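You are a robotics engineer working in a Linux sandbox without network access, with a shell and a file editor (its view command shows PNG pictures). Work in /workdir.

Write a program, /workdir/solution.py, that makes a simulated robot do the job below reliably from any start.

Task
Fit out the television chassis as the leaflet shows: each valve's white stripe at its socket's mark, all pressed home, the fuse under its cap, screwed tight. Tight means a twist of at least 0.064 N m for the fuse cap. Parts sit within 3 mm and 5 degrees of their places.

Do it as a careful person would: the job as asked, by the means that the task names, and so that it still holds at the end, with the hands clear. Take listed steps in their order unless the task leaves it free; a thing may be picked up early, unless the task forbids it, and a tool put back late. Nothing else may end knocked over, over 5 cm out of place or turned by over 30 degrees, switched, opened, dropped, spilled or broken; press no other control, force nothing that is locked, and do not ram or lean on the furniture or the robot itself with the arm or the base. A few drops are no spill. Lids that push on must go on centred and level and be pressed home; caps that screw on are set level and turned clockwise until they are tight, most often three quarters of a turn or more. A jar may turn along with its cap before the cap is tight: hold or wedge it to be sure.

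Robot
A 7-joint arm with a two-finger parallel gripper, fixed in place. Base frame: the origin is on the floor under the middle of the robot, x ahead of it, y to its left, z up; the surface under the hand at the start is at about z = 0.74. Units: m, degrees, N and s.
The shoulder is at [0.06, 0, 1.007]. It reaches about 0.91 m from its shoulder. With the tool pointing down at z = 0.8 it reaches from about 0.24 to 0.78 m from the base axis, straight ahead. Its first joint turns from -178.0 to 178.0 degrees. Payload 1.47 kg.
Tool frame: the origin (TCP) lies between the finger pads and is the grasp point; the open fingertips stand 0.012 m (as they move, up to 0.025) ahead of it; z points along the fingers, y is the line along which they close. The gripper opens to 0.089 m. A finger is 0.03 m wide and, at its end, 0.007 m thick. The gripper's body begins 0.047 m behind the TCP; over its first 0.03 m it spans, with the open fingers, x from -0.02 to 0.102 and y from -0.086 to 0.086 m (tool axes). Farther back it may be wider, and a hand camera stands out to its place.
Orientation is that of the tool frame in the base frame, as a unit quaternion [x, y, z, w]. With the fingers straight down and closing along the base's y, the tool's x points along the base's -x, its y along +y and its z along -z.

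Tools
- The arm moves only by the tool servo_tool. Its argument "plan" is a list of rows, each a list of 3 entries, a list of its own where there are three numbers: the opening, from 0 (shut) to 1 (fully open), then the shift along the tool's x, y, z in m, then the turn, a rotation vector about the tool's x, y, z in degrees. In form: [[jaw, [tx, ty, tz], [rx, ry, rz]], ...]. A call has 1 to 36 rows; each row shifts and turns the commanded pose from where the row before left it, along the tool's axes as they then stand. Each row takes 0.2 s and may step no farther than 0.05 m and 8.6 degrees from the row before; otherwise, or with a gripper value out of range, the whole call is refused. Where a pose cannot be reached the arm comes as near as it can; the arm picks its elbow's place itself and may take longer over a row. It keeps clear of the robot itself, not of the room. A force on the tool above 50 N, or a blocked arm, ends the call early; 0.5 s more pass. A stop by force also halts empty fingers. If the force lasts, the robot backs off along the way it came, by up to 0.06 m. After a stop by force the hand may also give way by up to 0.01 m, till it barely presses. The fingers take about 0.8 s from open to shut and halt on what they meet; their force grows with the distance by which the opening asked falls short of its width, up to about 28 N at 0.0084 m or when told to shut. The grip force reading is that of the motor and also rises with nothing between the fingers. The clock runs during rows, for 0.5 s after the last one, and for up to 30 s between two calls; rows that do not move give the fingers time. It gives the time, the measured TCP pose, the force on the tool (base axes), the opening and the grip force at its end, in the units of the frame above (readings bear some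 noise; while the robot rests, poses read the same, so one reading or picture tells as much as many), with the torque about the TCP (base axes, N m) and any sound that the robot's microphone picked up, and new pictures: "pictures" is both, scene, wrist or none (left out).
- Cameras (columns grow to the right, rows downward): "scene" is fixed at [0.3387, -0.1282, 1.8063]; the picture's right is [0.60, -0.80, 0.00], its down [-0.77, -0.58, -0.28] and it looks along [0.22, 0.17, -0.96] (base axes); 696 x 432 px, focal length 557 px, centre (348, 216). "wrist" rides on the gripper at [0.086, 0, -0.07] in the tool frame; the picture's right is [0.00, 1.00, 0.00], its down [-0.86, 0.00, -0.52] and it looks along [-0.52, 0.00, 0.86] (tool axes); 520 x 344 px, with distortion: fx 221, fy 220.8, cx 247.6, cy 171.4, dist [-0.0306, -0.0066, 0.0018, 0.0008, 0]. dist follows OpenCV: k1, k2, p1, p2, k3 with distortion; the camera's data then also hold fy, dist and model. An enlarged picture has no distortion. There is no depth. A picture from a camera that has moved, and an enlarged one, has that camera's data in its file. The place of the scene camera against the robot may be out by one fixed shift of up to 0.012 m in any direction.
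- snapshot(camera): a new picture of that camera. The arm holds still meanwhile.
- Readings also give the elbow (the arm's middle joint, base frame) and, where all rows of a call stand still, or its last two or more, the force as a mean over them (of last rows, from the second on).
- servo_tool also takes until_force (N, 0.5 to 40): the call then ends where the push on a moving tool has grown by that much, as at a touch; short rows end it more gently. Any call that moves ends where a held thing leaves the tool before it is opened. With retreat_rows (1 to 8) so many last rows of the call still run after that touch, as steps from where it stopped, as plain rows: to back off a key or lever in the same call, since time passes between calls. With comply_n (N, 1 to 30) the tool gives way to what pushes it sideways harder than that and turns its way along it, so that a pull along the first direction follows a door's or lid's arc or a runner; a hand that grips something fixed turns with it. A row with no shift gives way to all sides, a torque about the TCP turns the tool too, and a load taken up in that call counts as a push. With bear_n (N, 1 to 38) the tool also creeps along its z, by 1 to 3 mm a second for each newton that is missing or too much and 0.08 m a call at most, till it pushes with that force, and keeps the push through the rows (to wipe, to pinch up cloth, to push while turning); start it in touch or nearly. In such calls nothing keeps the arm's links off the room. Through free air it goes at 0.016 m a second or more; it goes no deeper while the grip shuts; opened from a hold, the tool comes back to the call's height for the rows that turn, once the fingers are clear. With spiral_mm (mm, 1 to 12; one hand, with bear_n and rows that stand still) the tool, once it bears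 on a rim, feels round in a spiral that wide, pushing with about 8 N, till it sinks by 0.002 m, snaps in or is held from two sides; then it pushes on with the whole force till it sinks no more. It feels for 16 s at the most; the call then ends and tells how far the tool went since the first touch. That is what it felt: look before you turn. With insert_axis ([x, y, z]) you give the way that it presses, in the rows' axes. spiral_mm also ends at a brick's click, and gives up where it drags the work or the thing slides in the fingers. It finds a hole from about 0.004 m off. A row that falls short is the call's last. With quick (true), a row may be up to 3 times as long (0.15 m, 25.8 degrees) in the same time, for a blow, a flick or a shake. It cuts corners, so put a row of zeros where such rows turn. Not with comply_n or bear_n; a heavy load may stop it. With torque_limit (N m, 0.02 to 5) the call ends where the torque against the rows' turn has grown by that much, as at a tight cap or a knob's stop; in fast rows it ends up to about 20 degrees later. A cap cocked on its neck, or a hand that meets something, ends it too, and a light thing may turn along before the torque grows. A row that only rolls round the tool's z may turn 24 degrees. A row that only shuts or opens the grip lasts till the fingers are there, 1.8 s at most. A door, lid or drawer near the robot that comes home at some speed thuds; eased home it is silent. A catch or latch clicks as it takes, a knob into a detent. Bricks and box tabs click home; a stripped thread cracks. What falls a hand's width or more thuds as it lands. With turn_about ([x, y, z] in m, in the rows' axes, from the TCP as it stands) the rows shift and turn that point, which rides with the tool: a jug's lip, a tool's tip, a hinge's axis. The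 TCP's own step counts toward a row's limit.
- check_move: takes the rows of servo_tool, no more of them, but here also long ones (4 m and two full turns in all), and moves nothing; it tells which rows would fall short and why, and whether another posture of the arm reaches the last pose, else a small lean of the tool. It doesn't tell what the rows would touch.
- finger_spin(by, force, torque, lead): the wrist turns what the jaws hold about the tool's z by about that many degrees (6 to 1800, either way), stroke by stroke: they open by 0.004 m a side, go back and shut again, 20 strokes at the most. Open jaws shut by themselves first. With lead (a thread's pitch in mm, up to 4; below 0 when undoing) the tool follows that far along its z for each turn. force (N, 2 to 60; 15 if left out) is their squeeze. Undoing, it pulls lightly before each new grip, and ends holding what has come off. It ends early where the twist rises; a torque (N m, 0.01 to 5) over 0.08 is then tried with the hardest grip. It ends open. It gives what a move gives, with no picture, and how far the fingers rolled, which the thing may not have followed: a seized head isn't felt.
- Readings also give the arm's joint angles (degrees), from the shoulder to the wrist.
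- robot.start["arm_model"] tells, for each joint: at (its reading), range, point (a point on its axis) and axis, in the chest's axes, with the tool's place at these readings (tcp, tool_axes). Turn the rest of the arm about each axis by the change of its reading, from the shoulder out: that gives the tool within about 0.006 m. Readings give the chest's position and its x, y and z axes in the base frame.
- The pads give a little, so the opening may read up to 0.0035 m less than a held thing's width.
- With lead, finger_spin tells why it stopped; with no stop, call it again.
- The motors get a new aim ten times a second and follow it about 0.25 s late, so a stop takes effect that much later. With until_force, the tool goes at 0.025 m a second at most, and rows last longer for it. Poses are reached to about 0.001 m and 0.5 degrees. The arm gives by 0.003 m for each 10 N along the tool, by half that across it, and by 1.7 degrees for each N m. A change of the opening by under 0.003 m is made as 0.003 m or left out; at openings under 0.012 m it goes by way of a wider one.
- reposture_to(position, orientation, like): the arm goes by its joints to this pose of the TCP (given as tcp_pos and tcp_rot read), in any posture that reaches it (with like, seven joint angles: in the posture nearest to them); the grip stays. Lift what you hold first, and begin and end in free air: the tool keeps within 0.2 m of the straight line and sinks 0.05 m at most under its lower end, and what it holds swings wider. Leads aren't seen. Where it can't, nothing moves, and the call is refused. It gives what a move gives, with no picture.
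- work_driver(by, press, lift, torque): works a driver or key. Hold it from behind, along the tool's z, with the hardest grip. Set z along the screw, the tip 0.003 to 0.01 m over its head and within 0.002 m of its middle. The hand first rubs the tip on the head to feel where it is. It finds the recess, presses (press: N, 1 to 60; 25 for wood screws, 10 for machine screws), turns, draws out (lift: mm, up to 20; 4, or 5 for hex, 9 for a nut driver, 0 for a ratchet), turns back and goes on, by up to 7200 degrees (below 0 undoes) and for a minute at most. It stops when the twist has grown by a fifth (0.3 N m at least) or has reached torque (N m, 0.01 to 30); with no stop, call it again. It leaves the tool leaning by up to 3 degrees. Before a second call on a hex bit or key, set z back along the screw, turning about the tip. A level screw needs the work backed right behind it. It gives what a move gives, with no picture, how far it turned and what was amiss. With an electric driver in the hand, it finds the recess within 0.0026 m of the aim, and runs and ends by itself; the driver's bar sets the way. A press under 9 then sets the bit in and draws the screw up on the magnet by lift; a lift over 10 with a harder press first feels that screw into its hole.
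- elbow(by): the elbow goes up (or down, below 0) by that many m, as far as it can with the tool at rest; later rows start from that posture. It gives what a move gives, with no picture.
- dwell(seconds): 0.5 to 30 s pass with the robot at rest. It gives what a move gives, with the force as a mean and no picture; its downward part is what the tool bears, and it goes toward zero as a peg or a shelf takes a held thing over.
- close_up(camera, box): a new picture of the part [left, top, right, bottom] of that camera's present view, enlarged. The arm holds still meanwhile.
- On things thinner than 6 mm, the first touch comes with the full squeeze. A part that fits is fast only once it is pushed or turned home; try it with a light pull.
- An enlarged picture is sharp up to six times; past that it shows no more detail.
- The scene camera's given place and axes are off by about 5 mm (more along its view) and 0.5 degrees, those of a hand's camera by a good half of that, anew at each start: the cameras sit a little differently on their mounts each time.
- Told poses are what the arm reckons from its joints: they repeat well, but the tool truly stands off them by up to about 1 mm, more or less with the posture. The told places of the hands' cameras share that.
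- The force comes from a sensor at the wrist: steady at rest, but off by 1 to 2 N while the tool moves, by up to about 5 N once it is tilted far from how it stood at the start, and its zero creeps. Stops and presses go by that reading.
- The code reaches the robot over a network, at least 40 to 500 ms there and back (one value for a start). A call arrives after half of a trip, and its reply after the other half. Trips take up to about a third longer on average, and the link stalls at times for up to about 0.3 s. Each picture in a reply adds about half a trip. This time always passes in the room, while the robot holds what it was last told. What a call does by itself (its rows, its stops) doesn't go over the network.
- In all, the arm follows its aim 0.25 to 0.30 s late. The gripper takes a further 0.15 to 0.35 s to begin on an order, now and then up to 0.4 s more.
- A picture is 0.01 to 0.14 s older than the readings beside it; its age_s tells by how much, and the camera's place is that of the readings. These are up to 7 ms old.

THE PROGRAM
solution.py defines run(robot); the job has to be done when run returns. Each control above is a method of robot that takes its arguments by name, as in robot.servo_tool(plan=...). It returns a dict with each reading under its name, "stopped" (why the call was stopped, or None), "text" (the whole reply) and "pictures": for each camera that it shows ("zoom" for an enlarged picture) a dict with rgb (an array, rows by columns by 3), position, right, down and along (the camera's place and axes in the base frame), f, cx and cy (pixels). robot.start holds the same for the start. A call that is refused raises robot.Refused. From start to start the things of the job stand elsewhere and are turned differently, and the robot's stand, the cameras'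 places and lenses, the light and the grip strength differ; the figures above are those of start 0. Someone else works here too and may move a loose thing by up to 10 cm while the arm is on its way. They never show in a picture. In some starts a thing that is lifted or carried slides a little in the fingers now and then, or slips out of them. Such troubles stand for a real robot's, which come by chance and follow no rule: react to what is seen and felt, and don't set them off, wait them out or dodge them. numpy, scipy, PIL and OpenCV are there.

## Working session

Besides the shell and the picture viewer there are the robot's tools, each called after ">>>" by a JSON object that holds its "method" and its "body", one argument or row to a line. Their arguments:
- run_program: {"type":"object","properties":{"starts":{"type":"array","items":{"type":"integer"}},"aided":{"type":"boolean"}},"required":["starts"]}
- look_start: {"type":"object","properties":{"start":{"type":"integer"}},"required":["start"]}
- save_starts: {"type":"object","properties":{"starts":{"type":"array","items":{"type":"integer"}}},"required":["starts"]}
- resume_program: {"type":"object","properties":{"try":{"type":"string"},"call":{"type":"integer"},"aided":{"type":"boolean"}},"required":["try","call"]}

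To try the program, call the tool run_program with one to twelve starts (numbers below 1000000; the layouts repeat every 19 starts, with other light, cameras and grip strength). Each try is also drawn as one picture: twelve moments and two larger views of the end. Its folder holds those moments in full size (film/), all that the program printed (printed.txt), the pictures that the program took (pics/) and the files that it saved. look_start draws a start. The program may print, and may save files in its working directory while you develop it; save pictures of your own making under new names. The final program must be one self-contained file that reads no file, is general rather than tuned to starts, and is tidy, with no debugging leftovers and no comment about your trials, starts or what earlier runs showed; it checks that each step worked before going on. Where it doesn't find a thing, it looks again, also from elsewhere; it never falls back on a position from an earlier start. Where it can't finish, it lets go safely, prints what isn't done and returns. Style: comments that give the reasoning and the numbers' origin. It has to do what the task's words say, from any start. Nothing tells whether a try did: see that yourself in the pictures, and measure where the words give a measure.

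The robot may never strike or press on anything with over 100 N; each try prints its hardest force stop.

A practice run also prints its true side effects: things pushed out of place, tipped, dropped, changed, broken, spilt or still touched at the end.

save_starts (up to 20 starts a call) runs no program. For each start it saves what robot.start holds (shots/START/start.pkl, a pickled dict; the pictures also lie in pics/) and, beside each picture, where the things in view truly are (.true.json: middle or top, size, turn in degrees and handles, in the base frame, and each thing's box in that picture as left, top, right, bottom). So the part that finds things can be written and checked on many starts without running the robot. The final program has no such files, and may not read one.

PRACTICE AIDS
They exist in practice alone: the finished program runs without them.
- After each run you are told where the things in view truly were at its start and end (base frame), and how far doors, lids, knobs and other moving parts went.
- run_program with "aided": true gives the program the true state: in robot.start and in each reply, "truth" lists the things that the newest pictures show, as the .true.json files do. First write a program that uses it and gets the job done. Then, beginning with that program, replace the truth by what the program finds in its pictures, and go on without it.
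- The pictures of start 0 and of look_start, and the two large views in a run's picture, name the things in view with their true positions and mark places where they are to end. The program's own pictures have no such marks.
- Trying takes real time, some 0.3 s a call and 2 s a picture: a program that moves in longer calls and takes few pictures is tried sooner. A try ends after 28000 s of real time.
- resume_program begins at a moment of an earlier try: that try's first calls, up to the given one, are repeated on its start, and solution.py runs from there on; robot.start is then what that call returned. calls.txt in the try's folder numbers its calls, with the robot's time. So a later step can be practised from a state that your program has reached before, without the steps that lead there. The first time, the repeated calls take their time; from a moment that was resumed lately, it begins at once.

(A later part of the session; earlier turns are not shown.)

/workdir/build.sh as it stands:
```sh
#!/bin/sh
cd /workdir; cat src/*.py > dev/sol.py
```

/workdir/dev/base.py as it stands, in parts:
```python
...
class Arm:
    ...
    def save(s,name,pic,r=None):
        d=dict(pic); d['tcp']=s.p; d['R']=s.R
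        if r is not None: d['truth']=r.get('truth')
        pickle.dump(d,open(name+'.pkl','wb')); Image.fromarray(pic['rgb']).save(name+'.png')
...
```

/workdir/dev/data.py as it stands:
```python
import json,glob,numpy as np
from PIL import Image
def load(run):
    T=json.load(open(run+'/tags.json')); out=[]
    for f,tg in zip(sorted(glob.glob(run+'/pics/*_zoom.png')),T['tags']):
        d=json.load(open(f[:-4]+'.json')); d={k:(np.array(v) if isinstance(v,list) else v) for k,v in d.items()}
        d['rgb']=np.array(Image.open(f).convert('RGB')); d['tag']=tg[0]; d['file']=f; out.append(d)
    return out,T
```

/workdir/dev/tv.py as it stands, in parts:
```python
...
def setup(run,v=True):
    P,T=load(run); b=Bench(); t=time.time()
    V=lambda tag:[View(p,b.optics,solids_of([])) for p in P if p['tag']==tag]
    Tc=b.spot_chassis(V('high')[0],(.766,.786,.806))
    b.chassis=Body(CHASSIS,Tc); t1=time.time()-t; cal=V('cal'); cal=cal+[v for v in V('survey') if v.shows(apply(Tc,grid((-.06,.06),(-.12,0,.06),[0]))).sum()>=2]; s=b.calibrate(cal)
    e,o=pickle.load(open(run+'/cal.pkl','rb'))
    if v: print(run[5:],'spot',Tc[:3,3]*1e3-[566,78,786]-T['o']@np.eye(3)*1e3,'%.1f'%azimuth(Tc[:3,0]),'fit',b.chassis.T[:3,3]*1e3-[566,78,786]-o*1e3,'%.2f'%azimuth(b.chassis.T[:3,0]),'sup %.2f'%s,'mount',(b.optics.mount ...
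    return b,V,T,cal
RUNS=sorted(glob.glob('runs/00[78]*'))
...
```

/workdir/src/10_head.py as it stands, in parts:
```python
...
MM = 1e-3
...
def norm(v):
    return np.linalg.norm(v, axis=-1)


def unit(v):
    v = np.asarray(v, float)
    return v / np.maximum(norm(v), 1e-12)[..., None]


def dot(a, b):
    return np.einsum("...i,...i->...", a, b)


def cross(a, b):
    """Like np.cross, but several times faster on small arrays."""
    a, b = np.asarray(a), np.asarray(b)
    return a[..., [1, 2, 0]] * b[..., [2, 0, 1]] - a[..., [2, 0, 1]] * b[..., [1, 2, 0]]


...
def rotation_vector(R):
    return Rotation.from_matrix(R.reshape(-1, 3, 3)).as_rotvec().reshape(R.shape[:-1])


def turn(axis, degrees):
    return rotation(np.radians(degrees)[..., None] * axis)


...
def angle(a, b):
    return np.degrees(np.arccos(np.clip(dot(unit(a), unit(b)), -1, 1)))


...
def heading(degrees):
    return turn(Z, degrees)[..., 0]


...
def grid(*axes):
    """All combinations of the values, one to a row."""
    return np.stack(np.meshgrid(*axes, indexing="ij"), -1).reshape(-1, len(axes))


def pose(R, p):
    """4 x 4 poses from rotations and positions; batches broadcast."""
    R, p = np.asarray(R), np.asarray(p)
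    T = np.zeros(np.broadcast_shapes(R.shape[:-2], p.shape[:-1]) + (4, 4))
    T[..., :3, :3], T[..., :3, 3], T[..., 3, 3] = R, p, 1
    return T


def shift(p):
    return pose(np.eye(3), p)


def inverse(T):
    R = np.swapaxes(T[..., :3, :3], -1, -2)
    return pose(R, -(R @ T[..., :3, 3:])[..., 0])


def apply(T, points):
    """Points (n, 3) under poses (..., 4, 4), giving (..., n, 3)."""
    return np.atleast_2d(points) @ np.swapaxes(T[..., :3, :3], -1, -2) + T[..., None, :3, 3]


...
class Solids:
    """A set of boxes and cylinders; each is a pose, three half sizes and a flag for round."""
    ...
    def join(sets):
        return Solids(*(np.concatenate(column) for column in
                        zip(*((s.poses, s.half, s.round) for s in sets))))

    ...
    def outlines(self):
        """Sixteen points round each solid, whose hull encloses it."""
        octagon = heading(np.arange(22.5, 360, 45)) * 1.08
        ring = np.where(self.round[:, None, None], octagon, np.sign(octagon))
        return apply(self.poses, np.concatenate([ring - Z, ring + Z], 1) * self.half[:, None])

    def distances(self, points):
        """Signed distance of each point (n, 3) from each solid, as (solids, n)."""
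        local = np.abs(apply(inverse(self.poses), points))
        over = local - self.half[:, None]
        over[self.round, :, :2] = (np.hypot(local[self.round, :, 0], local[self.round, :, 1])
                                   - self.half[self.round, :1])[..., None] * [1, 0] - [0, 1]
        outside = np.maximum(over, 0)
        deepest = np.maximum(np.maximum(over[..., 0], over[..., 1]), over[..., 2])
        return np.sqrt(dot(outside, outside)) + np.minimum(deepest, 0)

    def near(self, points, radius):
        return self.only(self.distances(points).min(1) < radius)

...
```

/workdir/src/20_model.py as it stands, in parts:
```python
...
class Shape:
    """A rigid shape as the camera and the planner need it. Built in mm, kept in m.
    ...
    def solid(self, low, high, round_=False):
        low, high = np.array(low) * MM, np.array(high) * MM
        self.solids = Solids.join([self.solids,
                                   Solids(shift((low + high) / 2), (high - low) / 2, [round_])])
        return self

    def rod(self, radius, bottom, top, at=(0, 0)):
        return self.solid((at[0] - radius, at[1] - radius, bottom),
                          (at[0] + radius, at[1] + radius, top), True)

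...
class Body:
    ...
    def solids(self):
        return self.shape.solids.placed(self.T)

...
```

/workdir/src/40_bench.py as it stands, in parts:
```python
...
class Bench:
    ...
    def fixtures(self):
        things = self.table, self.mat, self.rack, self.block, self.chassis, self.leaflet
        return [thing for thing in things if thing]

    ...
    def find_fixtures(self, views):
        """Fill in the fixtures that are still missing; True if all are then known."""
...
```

View /workdir/start0/pics/000_scene.png

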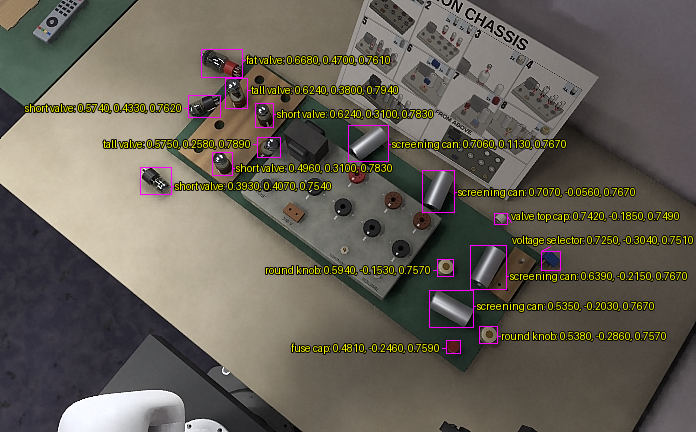

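```bash
cd /workdir; python - <<'E'
import pickle,numpy as np
s=pickle.load(open('shots/0/start.pkl','rb'))
for k,v in s.items():
    if k not in('pictures','truth'): print(k,':',v)
print({k:(v if k!='rgb' else v.shape) for k,v in s['pictures']['wrist'].items()})
for n in range(19):
    s=pickle.load(open(f'shots/{n}/start.pkl','rb')); w=s['pictures']['wrist']; print(n,s['tcp_pos'],s['chest position'],s['joint angles'],round(w['f']),round(w['cx']),round(w['cy']),w['rgb'].shape)
E
```

```text
stopped : None
text : clock: 0.0
tcp_pos: [0.3503, -0.3338, 1.0391]
tcp_rot: [0.0, 1.0, 0.0, 0.0]
wrist_force: [0.0, 0.0, 0.0]
ft_torque: [0.0, 0.0, 0.0]
grip_width: 0.0888
finger_force: 0.1
joint angles: [-48.8, -7.2, -0.2, 112.9, 0.0, 74.2, 131.0]
elbow: [0.0699, -0.012, 1.3041]
chest position: [0.0001, 0.0, 1.007]
chest axes: [[1.0, 0.0004, 0.0], [-0.0004, 1.0, 0.0], [0.0, 0.0, 1.0]]
clock : 0.0
tcp_pos : [0.3503, -0.3338, 1.0391]
tcp_rot : [0.0, 1.0, 0.0, 0.0]
wrist_force : [0.0, 0.0, 0.0]
ft_torque : [0.0, 0.0, 0.0]
grip_width : 0.0888
finger_force : 0.1
joint angles : [-48.8, -7.2, -0.2, 112.9, 0.0, 74.2, 131.0]
elbow : [0.0699, -0.012, 1.3041]
chest position : [0.0001, 0.0, 1.007]
chest axes : [[1.0, 0.0004, 0.0], [-0.0004, 1.0, 0.0], [0.0, 0.0, 1.0]]
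arm_model : {'at': [-48.76, -7.16, -0.23, 112.88, -0.03, 74.23, 131.03], 'range': [[-175.0, 175.0], [-116.0, 118.0], [-175.0, 175.0], [-3.0, 181.0], [-175.0, 175.0], [-95.0, 178.0], [-175.0, 175.0]], 'point': [[0.06, 0.0, 0.0], [0.06, 0.0, 0.0], [0.0359, 0.0275, 0.2907], [0.0701, -0.0119, 0.2973], [0.3002, -0.2765, 0.2791], [0.3002, -0.2765, 0.2791], [0.3502, -0.3339, 0.1821]], 'axis': [[0.0, 0.0, 1.0], [0.7519, 0.6592, 0.0], [-0.0821, 0.0937, 0.9922], [0.7546, 0.6562, 0.0005], [0.6318, -0.7263, -0.2709], [0.7545, 0.6563, -0.0001], [0.0005, -0.0006, -1.0]], 'slides': [False, False, False, False, False, False, False], 'tcp': [0.3502, -0.334, 0.0323], 'tool_axes': [[-1.0, 0.0001, -0.0005], [0.0001, 1.0, -0.0006], [0.0005, -0.0006, -1.0]]}
{'position': array([ 0.2637, -0.3334,  1.1098]), 'right': array([ 3.0e-04,  1.0e+00, -1.7e-03]), 'down': array([8.562e-01, 6.000e-04, 5.167e-01]), 'along': array([ 0.5167, -0.0017, -0.8562]), 'f': 221.0, 'cx': 247.6, 'cy': 171.4, 'fy': 220.8, 'dist': array([-0.0306, -0.0066,  0.0018,  0.0008,  0.    ]), 'model': 'radial', 'age_s': 0.037, 'rgb': (344, 520, 3)}
0 [0.3503, -0.3338, 1.0391] [0.0001, 0.0, 1.007] [-48.8, -7.2, -0.2, 112.9, 0.0, 74.2, 131.0] 221 248 171 (344, 520, 3)
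1 [0.4183, -0.3311, 1.0238] [-0.0, 0.0001, 1.0071] [-70.0, 2.1, 27.8, 105.4, -1.1, 72.8, 138.0] 221 248 171 (344, 520, 3)
2 [0.5308, -0.0159, 1.0391] [0.0001, -0.0001, 1.007] [95.8, -34.1, -78.0, 104.9, -33.4, 84.3, -155.9] 221 248 171 (344, 520, 3)
3 [0.4473, 0.2754, 1.0809] [0.0, -0.0001, 1.0068] [34.4, -0.7, 1.0, 99.0, 0.0, 81.7, -144.7] 221 248 171 (344, 520, 3)
4 [0.3818, 0.0866, 1.0671] [-0.0, -0.0002, 1.007] [67.8, -38.8, -37.4, 126.0, -22.4, 86.8, -141.7] 221 248 171 (344, 520, 3)
5 [0.3969, 0.2402, 1.0823] [0.0, 0.0, 1.007] [44.0, -12.7, -7.5, 111.3, -1.7, 81.3, -143.0] 221 248 171 (344, 520, 3)
6 [0.3812, 0.0904, 1.06] [-0.0, 0.0001, 1.007] [68.4, -38.8, -37.7, 127.2, -22.7, 85.7, -141.1] 221 248 171 (344, 520, 3)
7 [0.2773, -0.2576, 1.0386] [-0.0, 0.0001, 1.007] [-48.3, -27.8, -1.3, 131.4, -0.6, 76.4, 130.7] 221 248 171 (344, 520, 3)
8 [0.3314, -0.3129, 1.1039] [0.0, 0.0, 1.0069] [-48.4, -12.1, -0.5, 107.3, -0.1, 84.8, 131.1] 221 248 171 (344, 520, 3)
9 [0.3782, 0.102, 1.1036] [0.0001, 0.0, 1.007] [68.1, -35.9, -34.4, 119.5, -19.4, 91.3, -141.3] 221 248 171 (344, 520, 3)
10 [0.4086, -0.0979, 1.0552] [-0.0001, -0.0002, 1.007] [-94.5, -50.3, 52.2, 121.9, 37.5, 93.4, 127.7] 221 248 171 (344, 520, 3)
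11 [0.4475, -0.1177, 1.0405] [-0.0, 0.0001, 1.007] [-43.4, -15.8, 23.3, 119.8, 6.5, 74.9, 157.5] 221 248 171 (344, 520, 3)
12 [0.4187, -0.0968, 1.1084] [-0.0001, 0.0, 1.0069] [-93.4, -42.9, 50.5, 111.6, 32.1, 97.6, 133.1] 221 248 171 (344, 520, 3)
13 [0.4098, -0.3127, 1.053] [0.0004, 0.0, 1.007] [-36.5, -2.1, -5.2, 105.1, -0.2, 76.9, 138.3] 221 248 171 (344, 520, 3)
14 [0.3823, 0.1704, 1.0237] [0.0004, 0.0001, 1.0069] [65.7, -26.6, -31.4, 128.9, -14.0, 74.6, -139.1] 221 248 171 (344, 520, 3)
15 [0.446, 0.0262, 1.0607] [0.0, 0.0001, 1.0071] [81.8, -42.1, -55.4, 117.5, -33.4, 89.7, -145.1] 221 248 171 (344, 520, 3)
16 [0.4764, -0.153, 1.0171] [0.0001, -0.0, 1.0071] [-57.0, -8.0, 34.7, 115.8, 4.8, 70.9, 155.8] 221 248 171 (344, 520, 3)
17 [0.4636, -0.059, 1.0692] [-0.0, -0.0001, 1.0069] [78.1, -43.8, -60.0, 112.0, -36.9, 92.8, -155.6] 221 248 171 (344, 520, 3)
18 [0.4296, 0.0882, 1.0203] [-0.0001, 0.0, 1.0069] [87.2, -41.8, -55.9, 125.0, -33.9, 83.0, -136.0] 221 248 171 (344, 520, 3)
```

```bash
cd /workdir; cat runs/008_start2/log.json | head -20; cat runs/008_start9/log.json | head; cat runs/007_start0/log.json | head; sed -n 1,60p runs/014_start16/printed.txt; head -30 runs/014_start16/calls.txt
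```

```text
[
"('dev', [-18.0, 22.0, 0.0, 86.0, 3.0, 55.0, -11.0], [-18.5, 22.4, 0.5, 85.9, 3.1, 55.4, -11.3], [-0.4, -2.5, 0.1])"
][
"('dev', [-32.0, 0.0, 0.0, 139.0, 62.0, 25.0, -63.0], [-16.0, 0.0, -15.8, 138.7, 61.4, 24.9, -62.4], [-0.5, -0.1, 0.2])",
"('dev', [-28.0, -1.0, 0.0, 136.0, 0.0, 29.0, -0.0], [-15.0, -1.4, -12.4, 136.3, -1.0, 28.6, 0.8], [0.4, -0.1, -0.2])"
]== fat
grip p 688.0 330.2 812.3 [-0.1  0.1 -0.2] [0.1, -0.3, -0.1] [0.06, 0.02, -0.01] 0.0376 
over p 631.8 34.9 861.6 [-0.1  0.1 -0.2] [0.1, -0.2, -0.7] [0.03, 0.0, -0.01] 0.0376 
  s p 631.8 35.0 860.4 [-0.1  0.1 -0.2] [0.1, -0.2, -0.5] [0.04, 0.02, -0.01] 0.0376 
  s p 631.8 34.9 859.2 [-0.1  0.1 -0.2] [-0.1, 0.1, -0.4] [0.0, 0.0, -0.01] 0.0376 
  s p 631.9 34.9 858.4 [ 0.3 -0.3  0.3] [0.2, -0.1, 0.2] [0.05, -0.02, 0.0] 0.0376 
  s p 632.1 35.5 857.8 [-0.1 -0.   0.3] [0.6, 0.7, 1.0] [0.03, 0.04, -0.01] 0.0376 
  s p 631.8 35.3 856.3 [-0.1 -0.1 -0.3] [0.6, -0.6, 2.7] [-0.03, -0.02, -0.01] 0.0376 
  s p 631.6 35.2 856.3 [-0.  -0.4 -0.2] [1.0, -0.3, 4.3] [0.03, -0.03, -0.01] 0.0376 
  s p 632.1 35.2 856.1 [ 0.  -0.1 -0.2] [1.0, -0.1, 6.8] [0.02, -0.04, -0.01] 0.0376 
  s p 632.2 35.2 856.0 [-0.1 -0.1  0.3] [2.2, 0.1, 7.5] [0.02, -0.09, -0.01] 0.0376 
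  s p 632.4 35.1 853.7 [-0.1 -0.1  0.3] [2.4, 0.0, 7.1] [0.03, -0.17, 0.0] 0.0376 
  s p 632.8 34.7 853.5 [ 0.2  0.2 -0.3] [2.1, 0.4, 8.3] [0.02, -0.11, -0.01] 0.0376 
  s p 632.9 34.7 853.2 [ 0.2  0.3 -0.3] [1.2, 0.1, 9.8] [0.05, -0.03, 0.0] 0.0376 
  s p 632.6 35.3 852.4 [-0.   0.1  0.2] [0.1, 0.2, 12.1] [0.05, 0.07, 0.0] 0.0376 
  s p 632.3 35.3 852.2 [-0.1 -0.1  0.2] [0.8, 0.1, 13.0] [0.02, -0.02, 0.0] 0.0376 
  s p 632.2 35.3 851.5 [-0.1 -0.1  0.2] [-0.2, -0.2, 15.7] [0.05, 0.03, 0.0] 0.0376 
  s p 631.8 34.9 851.2 [ 0.2 -0.5 -0.3] [1.6, 0.3, 16.3] [-0.04, -0.08, 0.0] 0.0376 
  s p 632.0 34.9 851.1 [ 0.2 -0.3  0.2] [1.2, 0.4, 18.1] [0.01, -0.01, 0.0] 0.0376 
  s p 632.3 35.3 847.2 [-0.1  0.1 -0.3] [3.1, 0.4, 15.2] [0.05, -0.1, 0.02] 0.0376 snap
  s p 632.3 35.2 847.2 [ 0.  0. -0.] [1.5, 0.2, 17.4] [-0.09, 0.0, -0.07] 0.0376 
  s p 632.2 35.2 847.2 [0.  0.  0.1] [1.5, -0.3, 20.1] [-0.12, 0.06, -0.03] 0.0376 
  s p 632.2 35.2 847.2 [0.  0.  0.1] [0.5, -0.7, 21.3] [-0.06, 0.07, -0.01] 0.0376 
  s p 632.2 35.2 847.1 [ 0.  -0.2  0.1] [0.4, 0.5, 24.0] [-0.08, 0.12, -0.02] 0.0376 
  s p 632.1 35.2 847.1 [ 0.2 -0.3  0.1] [1.8, 0.4, 25.9] [-0.02, 0.05, 0.01] 0.0376 
  s p 632.2 35.3 847.0 [-0.1 -0.2  0.1] [0.7, 0.1, 27.5] [0.08, 0.01, 0.0] 0.0376 
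 off p 632.3 35.3 847.0 [-0.1 -0.1  0.1] [-2.3, 0.6, 3.7] [0.05, 0.01, -0.02] 0.0376 
open p 632.2 35.3 846.9 [-0.1 -0.2  0.1] [0.1, -0.1, 0.2] [0.02, 0.01, 0.0] 0.0524 
== top
grip p 707.8 -242.8 775.5 [0.1 0.1 0. ] [0.0, -0.1, -0.3] [0.03, 0.02, 0.0] 0.018 
over p 632.0 35.3 912.2 [0.2 0.3 0. ] [-0.1, -0.1, 0.2] [0.02, -0.01, 0.0] 0.018 
  s p 631.8 35.2 911.2 [-0.2 -0.1  0. ] [0.2, 0.0, 0.0] [0.01, 0.02, 0.0] 0.018 
  s p 632.0 35.1 910.0 [0.2 0.3 0. ] [-0.2, -0.2, 0.0] [0.04, -0.05, 0.0] 0.018 
  s p 631.8 35.1 909.2 [-0.2 -0.1  0. ] [0.0, -0.1, 0.0] [0.03, -0.01, 0.01] 0.018 
  s p 631.9 35.2 908.0 [-0.2 -0.1  0. ] [0.0, 0.1, -0.2] [0.0, 0.0, 0.0] 0.018 
  s p 632.0 34.9 906.5 [0.2 0.3 0. ] [-0.2, -0.2, -0.1] [0.05, -0.04, -0.01] 0.018 
  s p 631.8 34.9 905.7 [ 0.2 -0.5  0. ] [0.1, -0.3, 0.1] [0.06, 0.02, -0.01] 0.018 
  s p 631.8 35.2 904.6 [-0.2 -0.1  0. ] [0.2, -0.5, 0.0] [0.08, 0.01, -0.02] 0.018 
  s p 632.0 35.2 903.4 [0.1 0.3 0. ] [0.4, 0.0, 0.0] [0.0, -0.01, -0.01] 0.018 
  s p 632.2 35.6 902.5 [-0.2 -0.2  0. ] [0.5, 0.2, 1.6] [0.0, 0.01, -0.01] 0.018 
  s p 631.9 35.5 902.4 [0.1 0.1 0. ] [0.5, -0.6, 3.6] [0.04, -0.02, -0.02] 0.018 
  s p 631.7 35.4 902.4 [ 0.2 -0.2  0. ] [0.7, 0.3, 5.8] [0.01, -0.03, -0.02] 0.018 
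  s p 631.9 35.2 902.3 [ 0.2 -0.3  0. ] [-0.1, -0.1, 8.6] [0.07, -0.01, -0.02] 0.018 
  s p 631.5 35.6 901.3 [-0.1 -0.1  0. ] [1.0, -0.3, 9.4] [-0.01, 0.0, 0.0] 0.018 snap
  s p 631.5 35.4 901.3 [ 0.  -0.2  0. ] [1.0, 0.0, 10.4] [0.04, -0.05, 0.0] 0.018 
  s p 631.3 35.5 901.3 [ 0.  -0.3  0. ] [1.7, -0.3, 13.0] [-0.01, 0.04, 0.0] 0.018 
  s p 631.9 35.4 901.2 [ 0.  -0.1 -0.1] [0.8, 0.0, 15.6] [0.06, 0.0, 0.01] 0.018 
  s p 631.6 35.5 901.2 [-0.1 -0.2 -0.1] [1.8, -0.6, 16.7] [0.07, -0.02, 0.01] 0.018 
  s p 631.9 35.4 901.2 [-0.1 -0.3 -0.1] [1.1, -0.6, 19.3] [0.01, 0.0, 0.01] 0.018 
  s p 631.9 35.3 901.1 [-0.1 -0.3  0.3] [1.5, 0.2, 20.2] [0.02, -0.03, -0.02] 0.018 
 off p 632.6 35.5 901.0 [-0.1  0.  -0.1] [-2.1, -0.8, 3.6] [0.02, 0.01, 0.0] 0.018 
open p 633.3 36.1 899.9 [-0.1  0.  -0.1] [0.1, -0.2, 0.2] [0.03, 0.0, -0.01] 0.032 
93.85082578659058
1 1.5 s servo_tool
2 5.5 s reposture_to
3 7.5 s servo_tool
4 9.3 s servo_tool
5 11.4 s servo_tool
6 12.8 s servo_tool
7 14.4 s servo_tool
8 15.9 s reposture_to
9 17.2 s servo_tool
10 18.4 s servo_tool
11 19.8 s servo_tool
12 21.2 s servo_tool
13 22.6 s servo_tool
14 23.9 s servo_tool
15 25.4 s servo_tool
16 26.8 s servo_tool
17 28.2 s servo_tool
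18 29.6 s servo_tool
19 31.0 s servo_tool
20 32.3 s servo_tool
21 33.7 s servo_tool
22 35.1 s servo_tool
23 36.5 s servo_tool
24 37.8 s servo_tool
25 39.2 s servo_tool
26 40.6 s servo_tool
27 42.0 s servo_tool
28 43.4 s servo_tool
29 44.8 s servo_tool
30 46.1 s servo_toolcat: runs/007_start0/log.json: No such file or directory
```

```bash
cd /workdir; python - <<'E'
from PIL import Image
ims=[Image.open(f'shots/{n}/pics/000_scene.png').convert('RGB') for n in (2,5,9,13,14,17)]
W=Image.new('RGB',(696*2,432*3))
for k,i in enumerate(ims): W.paste(i,(k%2*696,k//2*432))
W.save('dev/m.png')
E
```

```text
(no output)
```

View /workdir/dev/m.png

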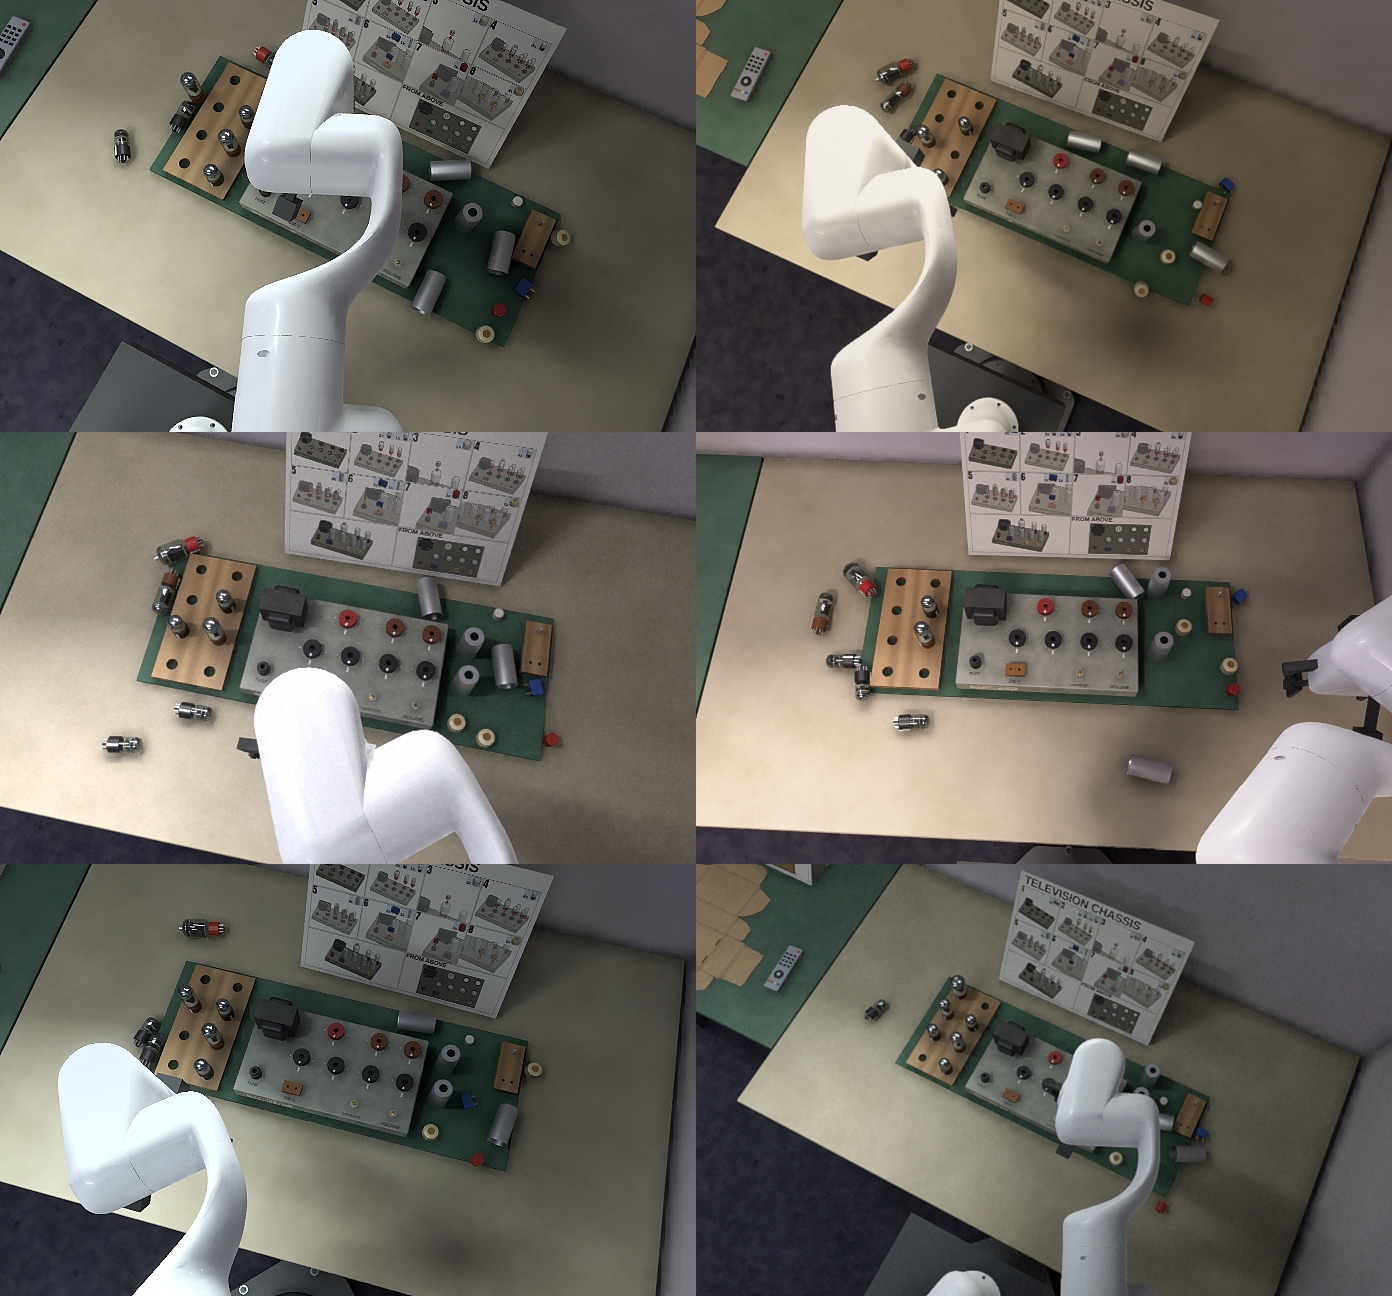

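```bash
cd /workdir; python - <<'E'
import re
s=open('src/10_head.py').read()
s=s.replace('''    def distances(self, points):''','''    def skin(self, spacing):
        """Points all over the surfaces."""
        found = []
        for T, half, round_ in zip(self.poses, self.half, self.round):
            cube = grid(*(np.linspace(-1, 1, int(2 * h / spacing) + 2) for h in half))
            cube = cube[np.abs(cube).max(1) == 1]
            if round_:
                cube[:, :2] = unit(cube[:, :2]) * np.abs(cube[:, :2]).max(1, keepdims=True)
            found.append(apply(T, cube * half))
        return np.concatenate(found)

    def distances(self, points):''')
open('src/10_head.py','w').write(s)
s=open('src/20_model.py').read()
s=s.replace('''Solids(shift((low + high) / 2), (high - low) / 2, [round_])])''','''Solids(shift((low + high) / 2), abs(high - low) / 2, [round_])])''')
open('src/20_model.py','w').write(s)
E
cat > src/50_space.py <<'E'
# ---------------------------------------------------------------------------------------------
# The robot's shape and reach, and the free room round it
# ---------------------------------------------------------------------------------------------

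FULL_OPENING = 88.9 * MM


def knuckle_angle(opening):
    """Each finger rides on a 55 mm link, which points straight ahead at an opening of 18 mm."""
    return np.arccos((opening / MM / 2 - 9) / 55)


def fingertip(opening):
    """How far the fingertips stand ahead of the TCP: 12 mm when open, 25 mm at the most."""
    return (55 * np.sin(knuckle_angle(opening)) - 30) * MM


class Hand:
    """Solids that enclose the gripper at all openings from narrow to wide, and points on them.

    Each point has a grade, the least margin that it must keep (see Room): the fingers may come
    closest to things, then their links, then the body, camera and wrist.
    """

    def __init__(self, narrow, wide):
        inner, outer, tip = narrow / MM / 2, wide / MM / 2, fingertip(narrow) / MM
        elbow = 35 + 54.5 * np.cos(knuckle_angle(wide) - np.radians(30))  # 86 mm when open
        fingers, links = Shape(), Shape()
        for side in (1, -1):
            fingers.solid((-16, side * inner, tip - 10), (16, side * (outer + 8), tip))
            fingers.solid((-16, side * inner, tip - 38), (16, side * (outer + 11.5), tip - 10))
            links.solid((-16, side * inner, tip - 53), (16, side * (outer + 20), tip - 38))
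            links.solid((-16, side * inner, -47), (16, side * (outer + 34), tip - 53))
        links.solid((-18, -elbow, -100), (18, elbow, min(tip - 62, -47)))
        body = (Shape().solid((-22, -53, -77), (22, 53, -47)).solid((-38, -53, -150), (38, 53, -77))
                .solid((72, -16, -100), (106, 16, -62)).solid((38, -12, -140), (80, 12, -85))
                .rod(58, -180, -150).rod(46, -290, -180))
        self.fingers = Solids.join([fingers.solids, links.solids])
        self.bulk = Solids.join([links.solids, body.solids])
        skins = fingers.solids.skin(7 * MM), links.solids.skin(14 * MM), body.solids.skin(28 * MM)
        self.points = np.concatenate(skins)
        self.grades = np.repeat([0, 1, 2], [len(skin) for skin in skins])

    def holding(self, shape, T):
        """Add a shape that is held at the pose T in the tool's frame."""
        skin = apply(T, shape.solids.skin(8 * MM))
        self.points, self.grades = np.r_[self.points, skin], np.r_[self.grades, [0] * len(skin)]
        return self


class Room:
    """Free room as maps of heights, one for each margin. Nothing on the bench overhangs, so
    whatever is clear here can also be lifted straight up."""
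    CORNER, CELLS = np.array([-0.1, -0.9]), (1300, 1800)  # cells of 1 mm
    ASIDE, ABOVE = (2, 4, 8, 16, 64), (1, 2, 6, 14, 60)  # margins in mm; the last is the arm's
    TIGHT, SNUG, ROOMY, AIRY, ARM = range(5)

    def __init__(self, outlines, floor, limits):
        """outlines: sets of points, each blocking all under its hull; limits: the same for the
        part of the floor that is free at all."""
        def paint(outline, height):
            corners = ((outline[:, :2] - self.CORNER) / MM - 0.5)[:, ::-1] * 16
            cv2.fillConvexPoly(heights, cv2.convexHull(corners.astype(np.int32)),
                               height / MM * 10, shift=4)

        heights = np.full(self.CELLS, 30000, np.int16)  # in tenths of a mm
        paint(limits, floor)
        for outline in sorted(outlines, key=lambda outline: outline[:, 2].max()):
            paint(outline, outline[:, 2].max())
        octagon = np.ones((5, 5), np.uint8)
        octagon[::4, ::4] = 0
        maps = []
        for aside, above in zip(np.diff((0, *self.ASIDE)), self.ABOVE):
            heights = cv2.dilate(heights, octagon, iterations=int(aside) // 2)
            maps.append(heights + 10 * above)
        self.maps = np.array(maps)

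    def above(self, points, grades):
        """How far points lie above all that is within their margins."""
        cells = ((points[..., :2] - self.CORNER) / MM).astype(np.int32)
        rows, columns = (np.clip(cells[..., k], 0, self.CELLS[k] - 1) for k in (0, 1))
        return points[..., 2] - self.maps[grades, rows, columns] * (MM / 10)

    def clear(self, hand, poses, level):
        """Which poses of the hand keep at least the margin of that level. A sample of its
        points weeds out most of the others quickly."""
        clear = np.ones(len(poses), bool)
        grades = np.maximum(hand.grades, level)
        for stride in (61, 11, 1):
            left = np.flatnonzero(clear)
            for some in np.array_split(left, len(left) // (500 * stride) + 1):
                points = apply(poses[some], hand.points[::stride])
                clear[some] = self.above(points, grades[::stride]).min(1) > 0
        return clear

    def level(self, hand, poses):
        """The highest level at which each pose is clear, or -1."""
        levels = np.full(len(poses), -1)
        for level in range(self.ARM):
            left = np.flatnonzero(levels == level - 1)
            levels[left] += self.clear(hand, poses[left], level)
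        return levels


class Kinematics:
    """The arm as robot.start describes it. The third joint is kept at zero, so that upper arm
    and forearm lie in one upright plane and the elbow stays high."""

    def __init__(self, start, tool):
        model = start["arm_model"]
        chest = pose(np.transpose(start["chest axes"]), start["chest position"])
        self.start_joints, self.start_tool = np.array(model["at"]), tool
        self.points = apply(chest, np.array(model["point"]))
        self.axes = unit(model["axis"] @ chest[:3, :3].T)
        self.low, self.high = np.array(model["range"]).T + [[6], [-6]]  # room for fine moves
        self.shoulder, elbow, wrist = self.points[[1, 3, 5]]
        self.upper, self.lower = norm(elbow - self.shoulder), norm(wrist - elbow)
        self.upper_skew = np.radians(angle(elbow - self.shoulder, self.axes[2]))
        self.lower_skew = np.radians(angle(wrist - elbow, self.axes[4]))
        offset = apply(inverse(tool), wrist)[0]
        self.back, self.aside = -offset[2], norm(offset[:2])  # the wrist lies off the tool's axis

    def forward(self, joints):
        """Tool poses of postures (n, 7), and points along the core of forearm and wrist."""
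        T, points, axes = np.eye(4), [], []
        for point, axis, change in zip(self.points, self.axes, (joints - self.start_joints).T):
            R = turn(axis, change)
            T = T @ pose(R, point - R @ point)
            points.append(apply(T, point)[:, 0])
            axes.append(T[:, :3, :3] @ axis)
        core = [points[5] - back * axes[4] + side * axes[5]
                for back, side in ((0, -0.04), (0, 0.04), (0.1, -0.03), (0.1, 0.03), (0.2, 0))]
        return T @ self.start_tool, np.stack(core, 1)

    def plausible(self, poses):
        """A quick test that rules out most poses that are too far or too near."""
        reach = poses[:, :3, 3] - self.back * poses[:, :3, 2] - self.shoulder
        return (norm(reach) < self.upper + self.lower + self.aside) & (norm(reach[:, :2]) > 0.17)

    def arm_for(self, poses, phases):
        """Joints 1, 2 and 4, the forearm's axis and the sixth joint's axis, if the wrist lies
        off the tool's axis at these phases (which are readings of the last joint)."""
        x, y, z = (poses[..., :3, k] for k in range(3))
        out = np.cos(phases)[..., None] * x - np.sin(phases)[..., None] * y
        reach = poses[..., :3, 3] - self.back * z - self.aside * out - self.shoulder
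        span = norm(reach)
        bend = np.arccos(np.clip((span ** 2 - self.upper ** 2 - self.lower ** 2)
                                 / (2 * self.upper * self.lower), -1, 1))
        first = np.arctan2(reach[..., 1], reach[..., 0])
        second = (np.arccos(reach[..., 2] / span) - self.upper_skew
                  - np.arctan2(self.lower * np.sin(bend), self.upper + self.lower * np.cos(bend)))
        fourth = bend + self.upper_skew + self.lower_skew
        pitch = second + fourth
        forearm = np.stack([np.sin(pitch) * np.cos(first), np.sin(pitch) * np.sin(first),
                            np.cos(pitch)], -1)
        return first, second, fourth, forearm, cross(out, z)

    def solve(self, poses):
        """All postures that reach the poses: for each, the number of its pose and the joints.
        They lie at the phases where the sixth joint's axis is square to the forearm."""
        phases = np.linspace(-np.pi, np.pi, 25)
        skew = dot(*self.arm_for(poses[:, None], phases)[3:])
        numbers, k = np.nonzero(skew[:, :-1] * skew[:, 1:] < 0)
        share = skew[numbers, k] / (skew[numbers, k] - skew[numbers, k + 1])
        last = phases[k] + share * (phases[1] - phases[0])
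        first, second, fourth, forearm, hinge = self.arm_for(poses[numbers], last)
        left, z = heading(np.degrees(first) + 90), poses[numbers, :3, 2]
        fifth = np.arctan2(dot(cross(left, hinge), forearm), dot(left, hinge))
        sixth = np.arctan2(dot(cross(forearm, z), hinge), dot(forearm, z))
        joints = np.degrees(np.c_[first, second, 0 * first, fourth, fifth, sixth, last])
        good = ((joints > self.low) & (joints < self.high)).all(1)
        good &= joints[:, 3] > np.degrees(self.upper_skew + self.lower_skew) + 12  # not stretched
        return numbers[good], joints[good]

    def postures(self, poses, room, like=None):
        """The best posture for each pose that keeps the arm clear, and its cost (inf if there
        is none). Postures cost where the wrist is twisted or nearly straight, where the arm is
        nearly stretched, and by their distance from the posture like."""
        numbers, joints = self.solve(poses)
        best, costs = np.zeros((len(poses), 7)), np.full(len(poses), np.inf)
        if len(joints):
            cost = ((joints[:, 4] / 120) ** 2 + 0.2 * (joints[:, 6] / 150) ** 4
                    + np.maximum(1 - np.abs(joints[:, 5]) / 25, 0) * 0.5
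                    + np.maximum(50 - joints[:, 3], 0) / 20)
            if like is not None:
                cost += np.abs(joints - (like if like.ndim == 1 else like[numbers])).max(1) / 100
            cost[room.above(self.forward(joints)[1], Room.ARM).min(1) < 0] = np.inf
            order = np.argsort(-cost)  # of several values for one place, the last one stays
            best[numbers[order]], costs[numbers[order]] = joints[order], cost[order]
        return best, costs
E
./build.sh; cat > dev/t20.py <<'E'
from tv import *
s=pickle.load(open('shots/2/start.pkl','rb'))
tool=pose(Rotation.from_quat(s['tcp_rot']).as_matrix(),s['tcp_pos']); K=Kinematics(s,tool)
print(K.upper,K.lower,np.degrees([K.upper_skew,K.lower_skew]),K.back,K.aside)
rng=np.random.default_rng(0); q=rng.uniform([-60,-40,0,40,-160,-80,-165],[60,70,0,170,160,150,165],(5000,7))
T,core=K.forward(q); keep=core[:,0,0]>.2; q=q[keep]; T=T[keep]; t=time.time(); n,j=K.solve(T); print(time.time()-t,len(T),len(n),len(set(n)))
T2,_=K.forward(j); e=norm(T2[:,:3,3]-T[n,:3,3]); r=np.degrees(norm(rotation_vector(T2[:,:3,:3]@T[n,:3,:3].transpose(0,2,1)))); print(np.percentile(e*1e3,[50,90,99,100]),np.percentile(r,[50,90,99,100]))
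d=np.full(len(T),999.); np.minimum.at(d,n,np.abs(j-q[n]).max(1)); print(np.percentile(d,[50,90,95,99]))
h=Hand(.029,.04); print(len(h.points),np.bincount(h.grades))
b,V,T_,cal=setup(RUNS[0],False); b.find_fixtures(V('survey'))
t=time.time(); r=Room([o for f in b.fixtures[1:5] for o in f.solids.outlines()],.74,np.array([[0,-.7,0],[0,.7,0],[1,.7,0],[1,-.7,0]])); print('room',time.time()-t)
t=time.time(); print(np.bincount(r.level(h,np.tile(T,(5,1,1)))+1),time.time()-t)
t=time.time(); K.postures(T,r); print(time.time()-t)
E
python dev/t20.py
```

```text
0.29769837801986887 0.35115243069686985 [10.16 12.75] 0.2467999999999999 0.07590679937814276
0.02061629295349121 4244 6548 4244
[ 0.25  0.45  0.99 19.82] [0.08 0.13 0.28 4.52]
[0.09 0.33 0.58 2.69]
1004 [324 336 344]
room 0.061051130294799805
[ 5400    40   120   370 15290] 1.9425415992736816
0.0281527042388916
```

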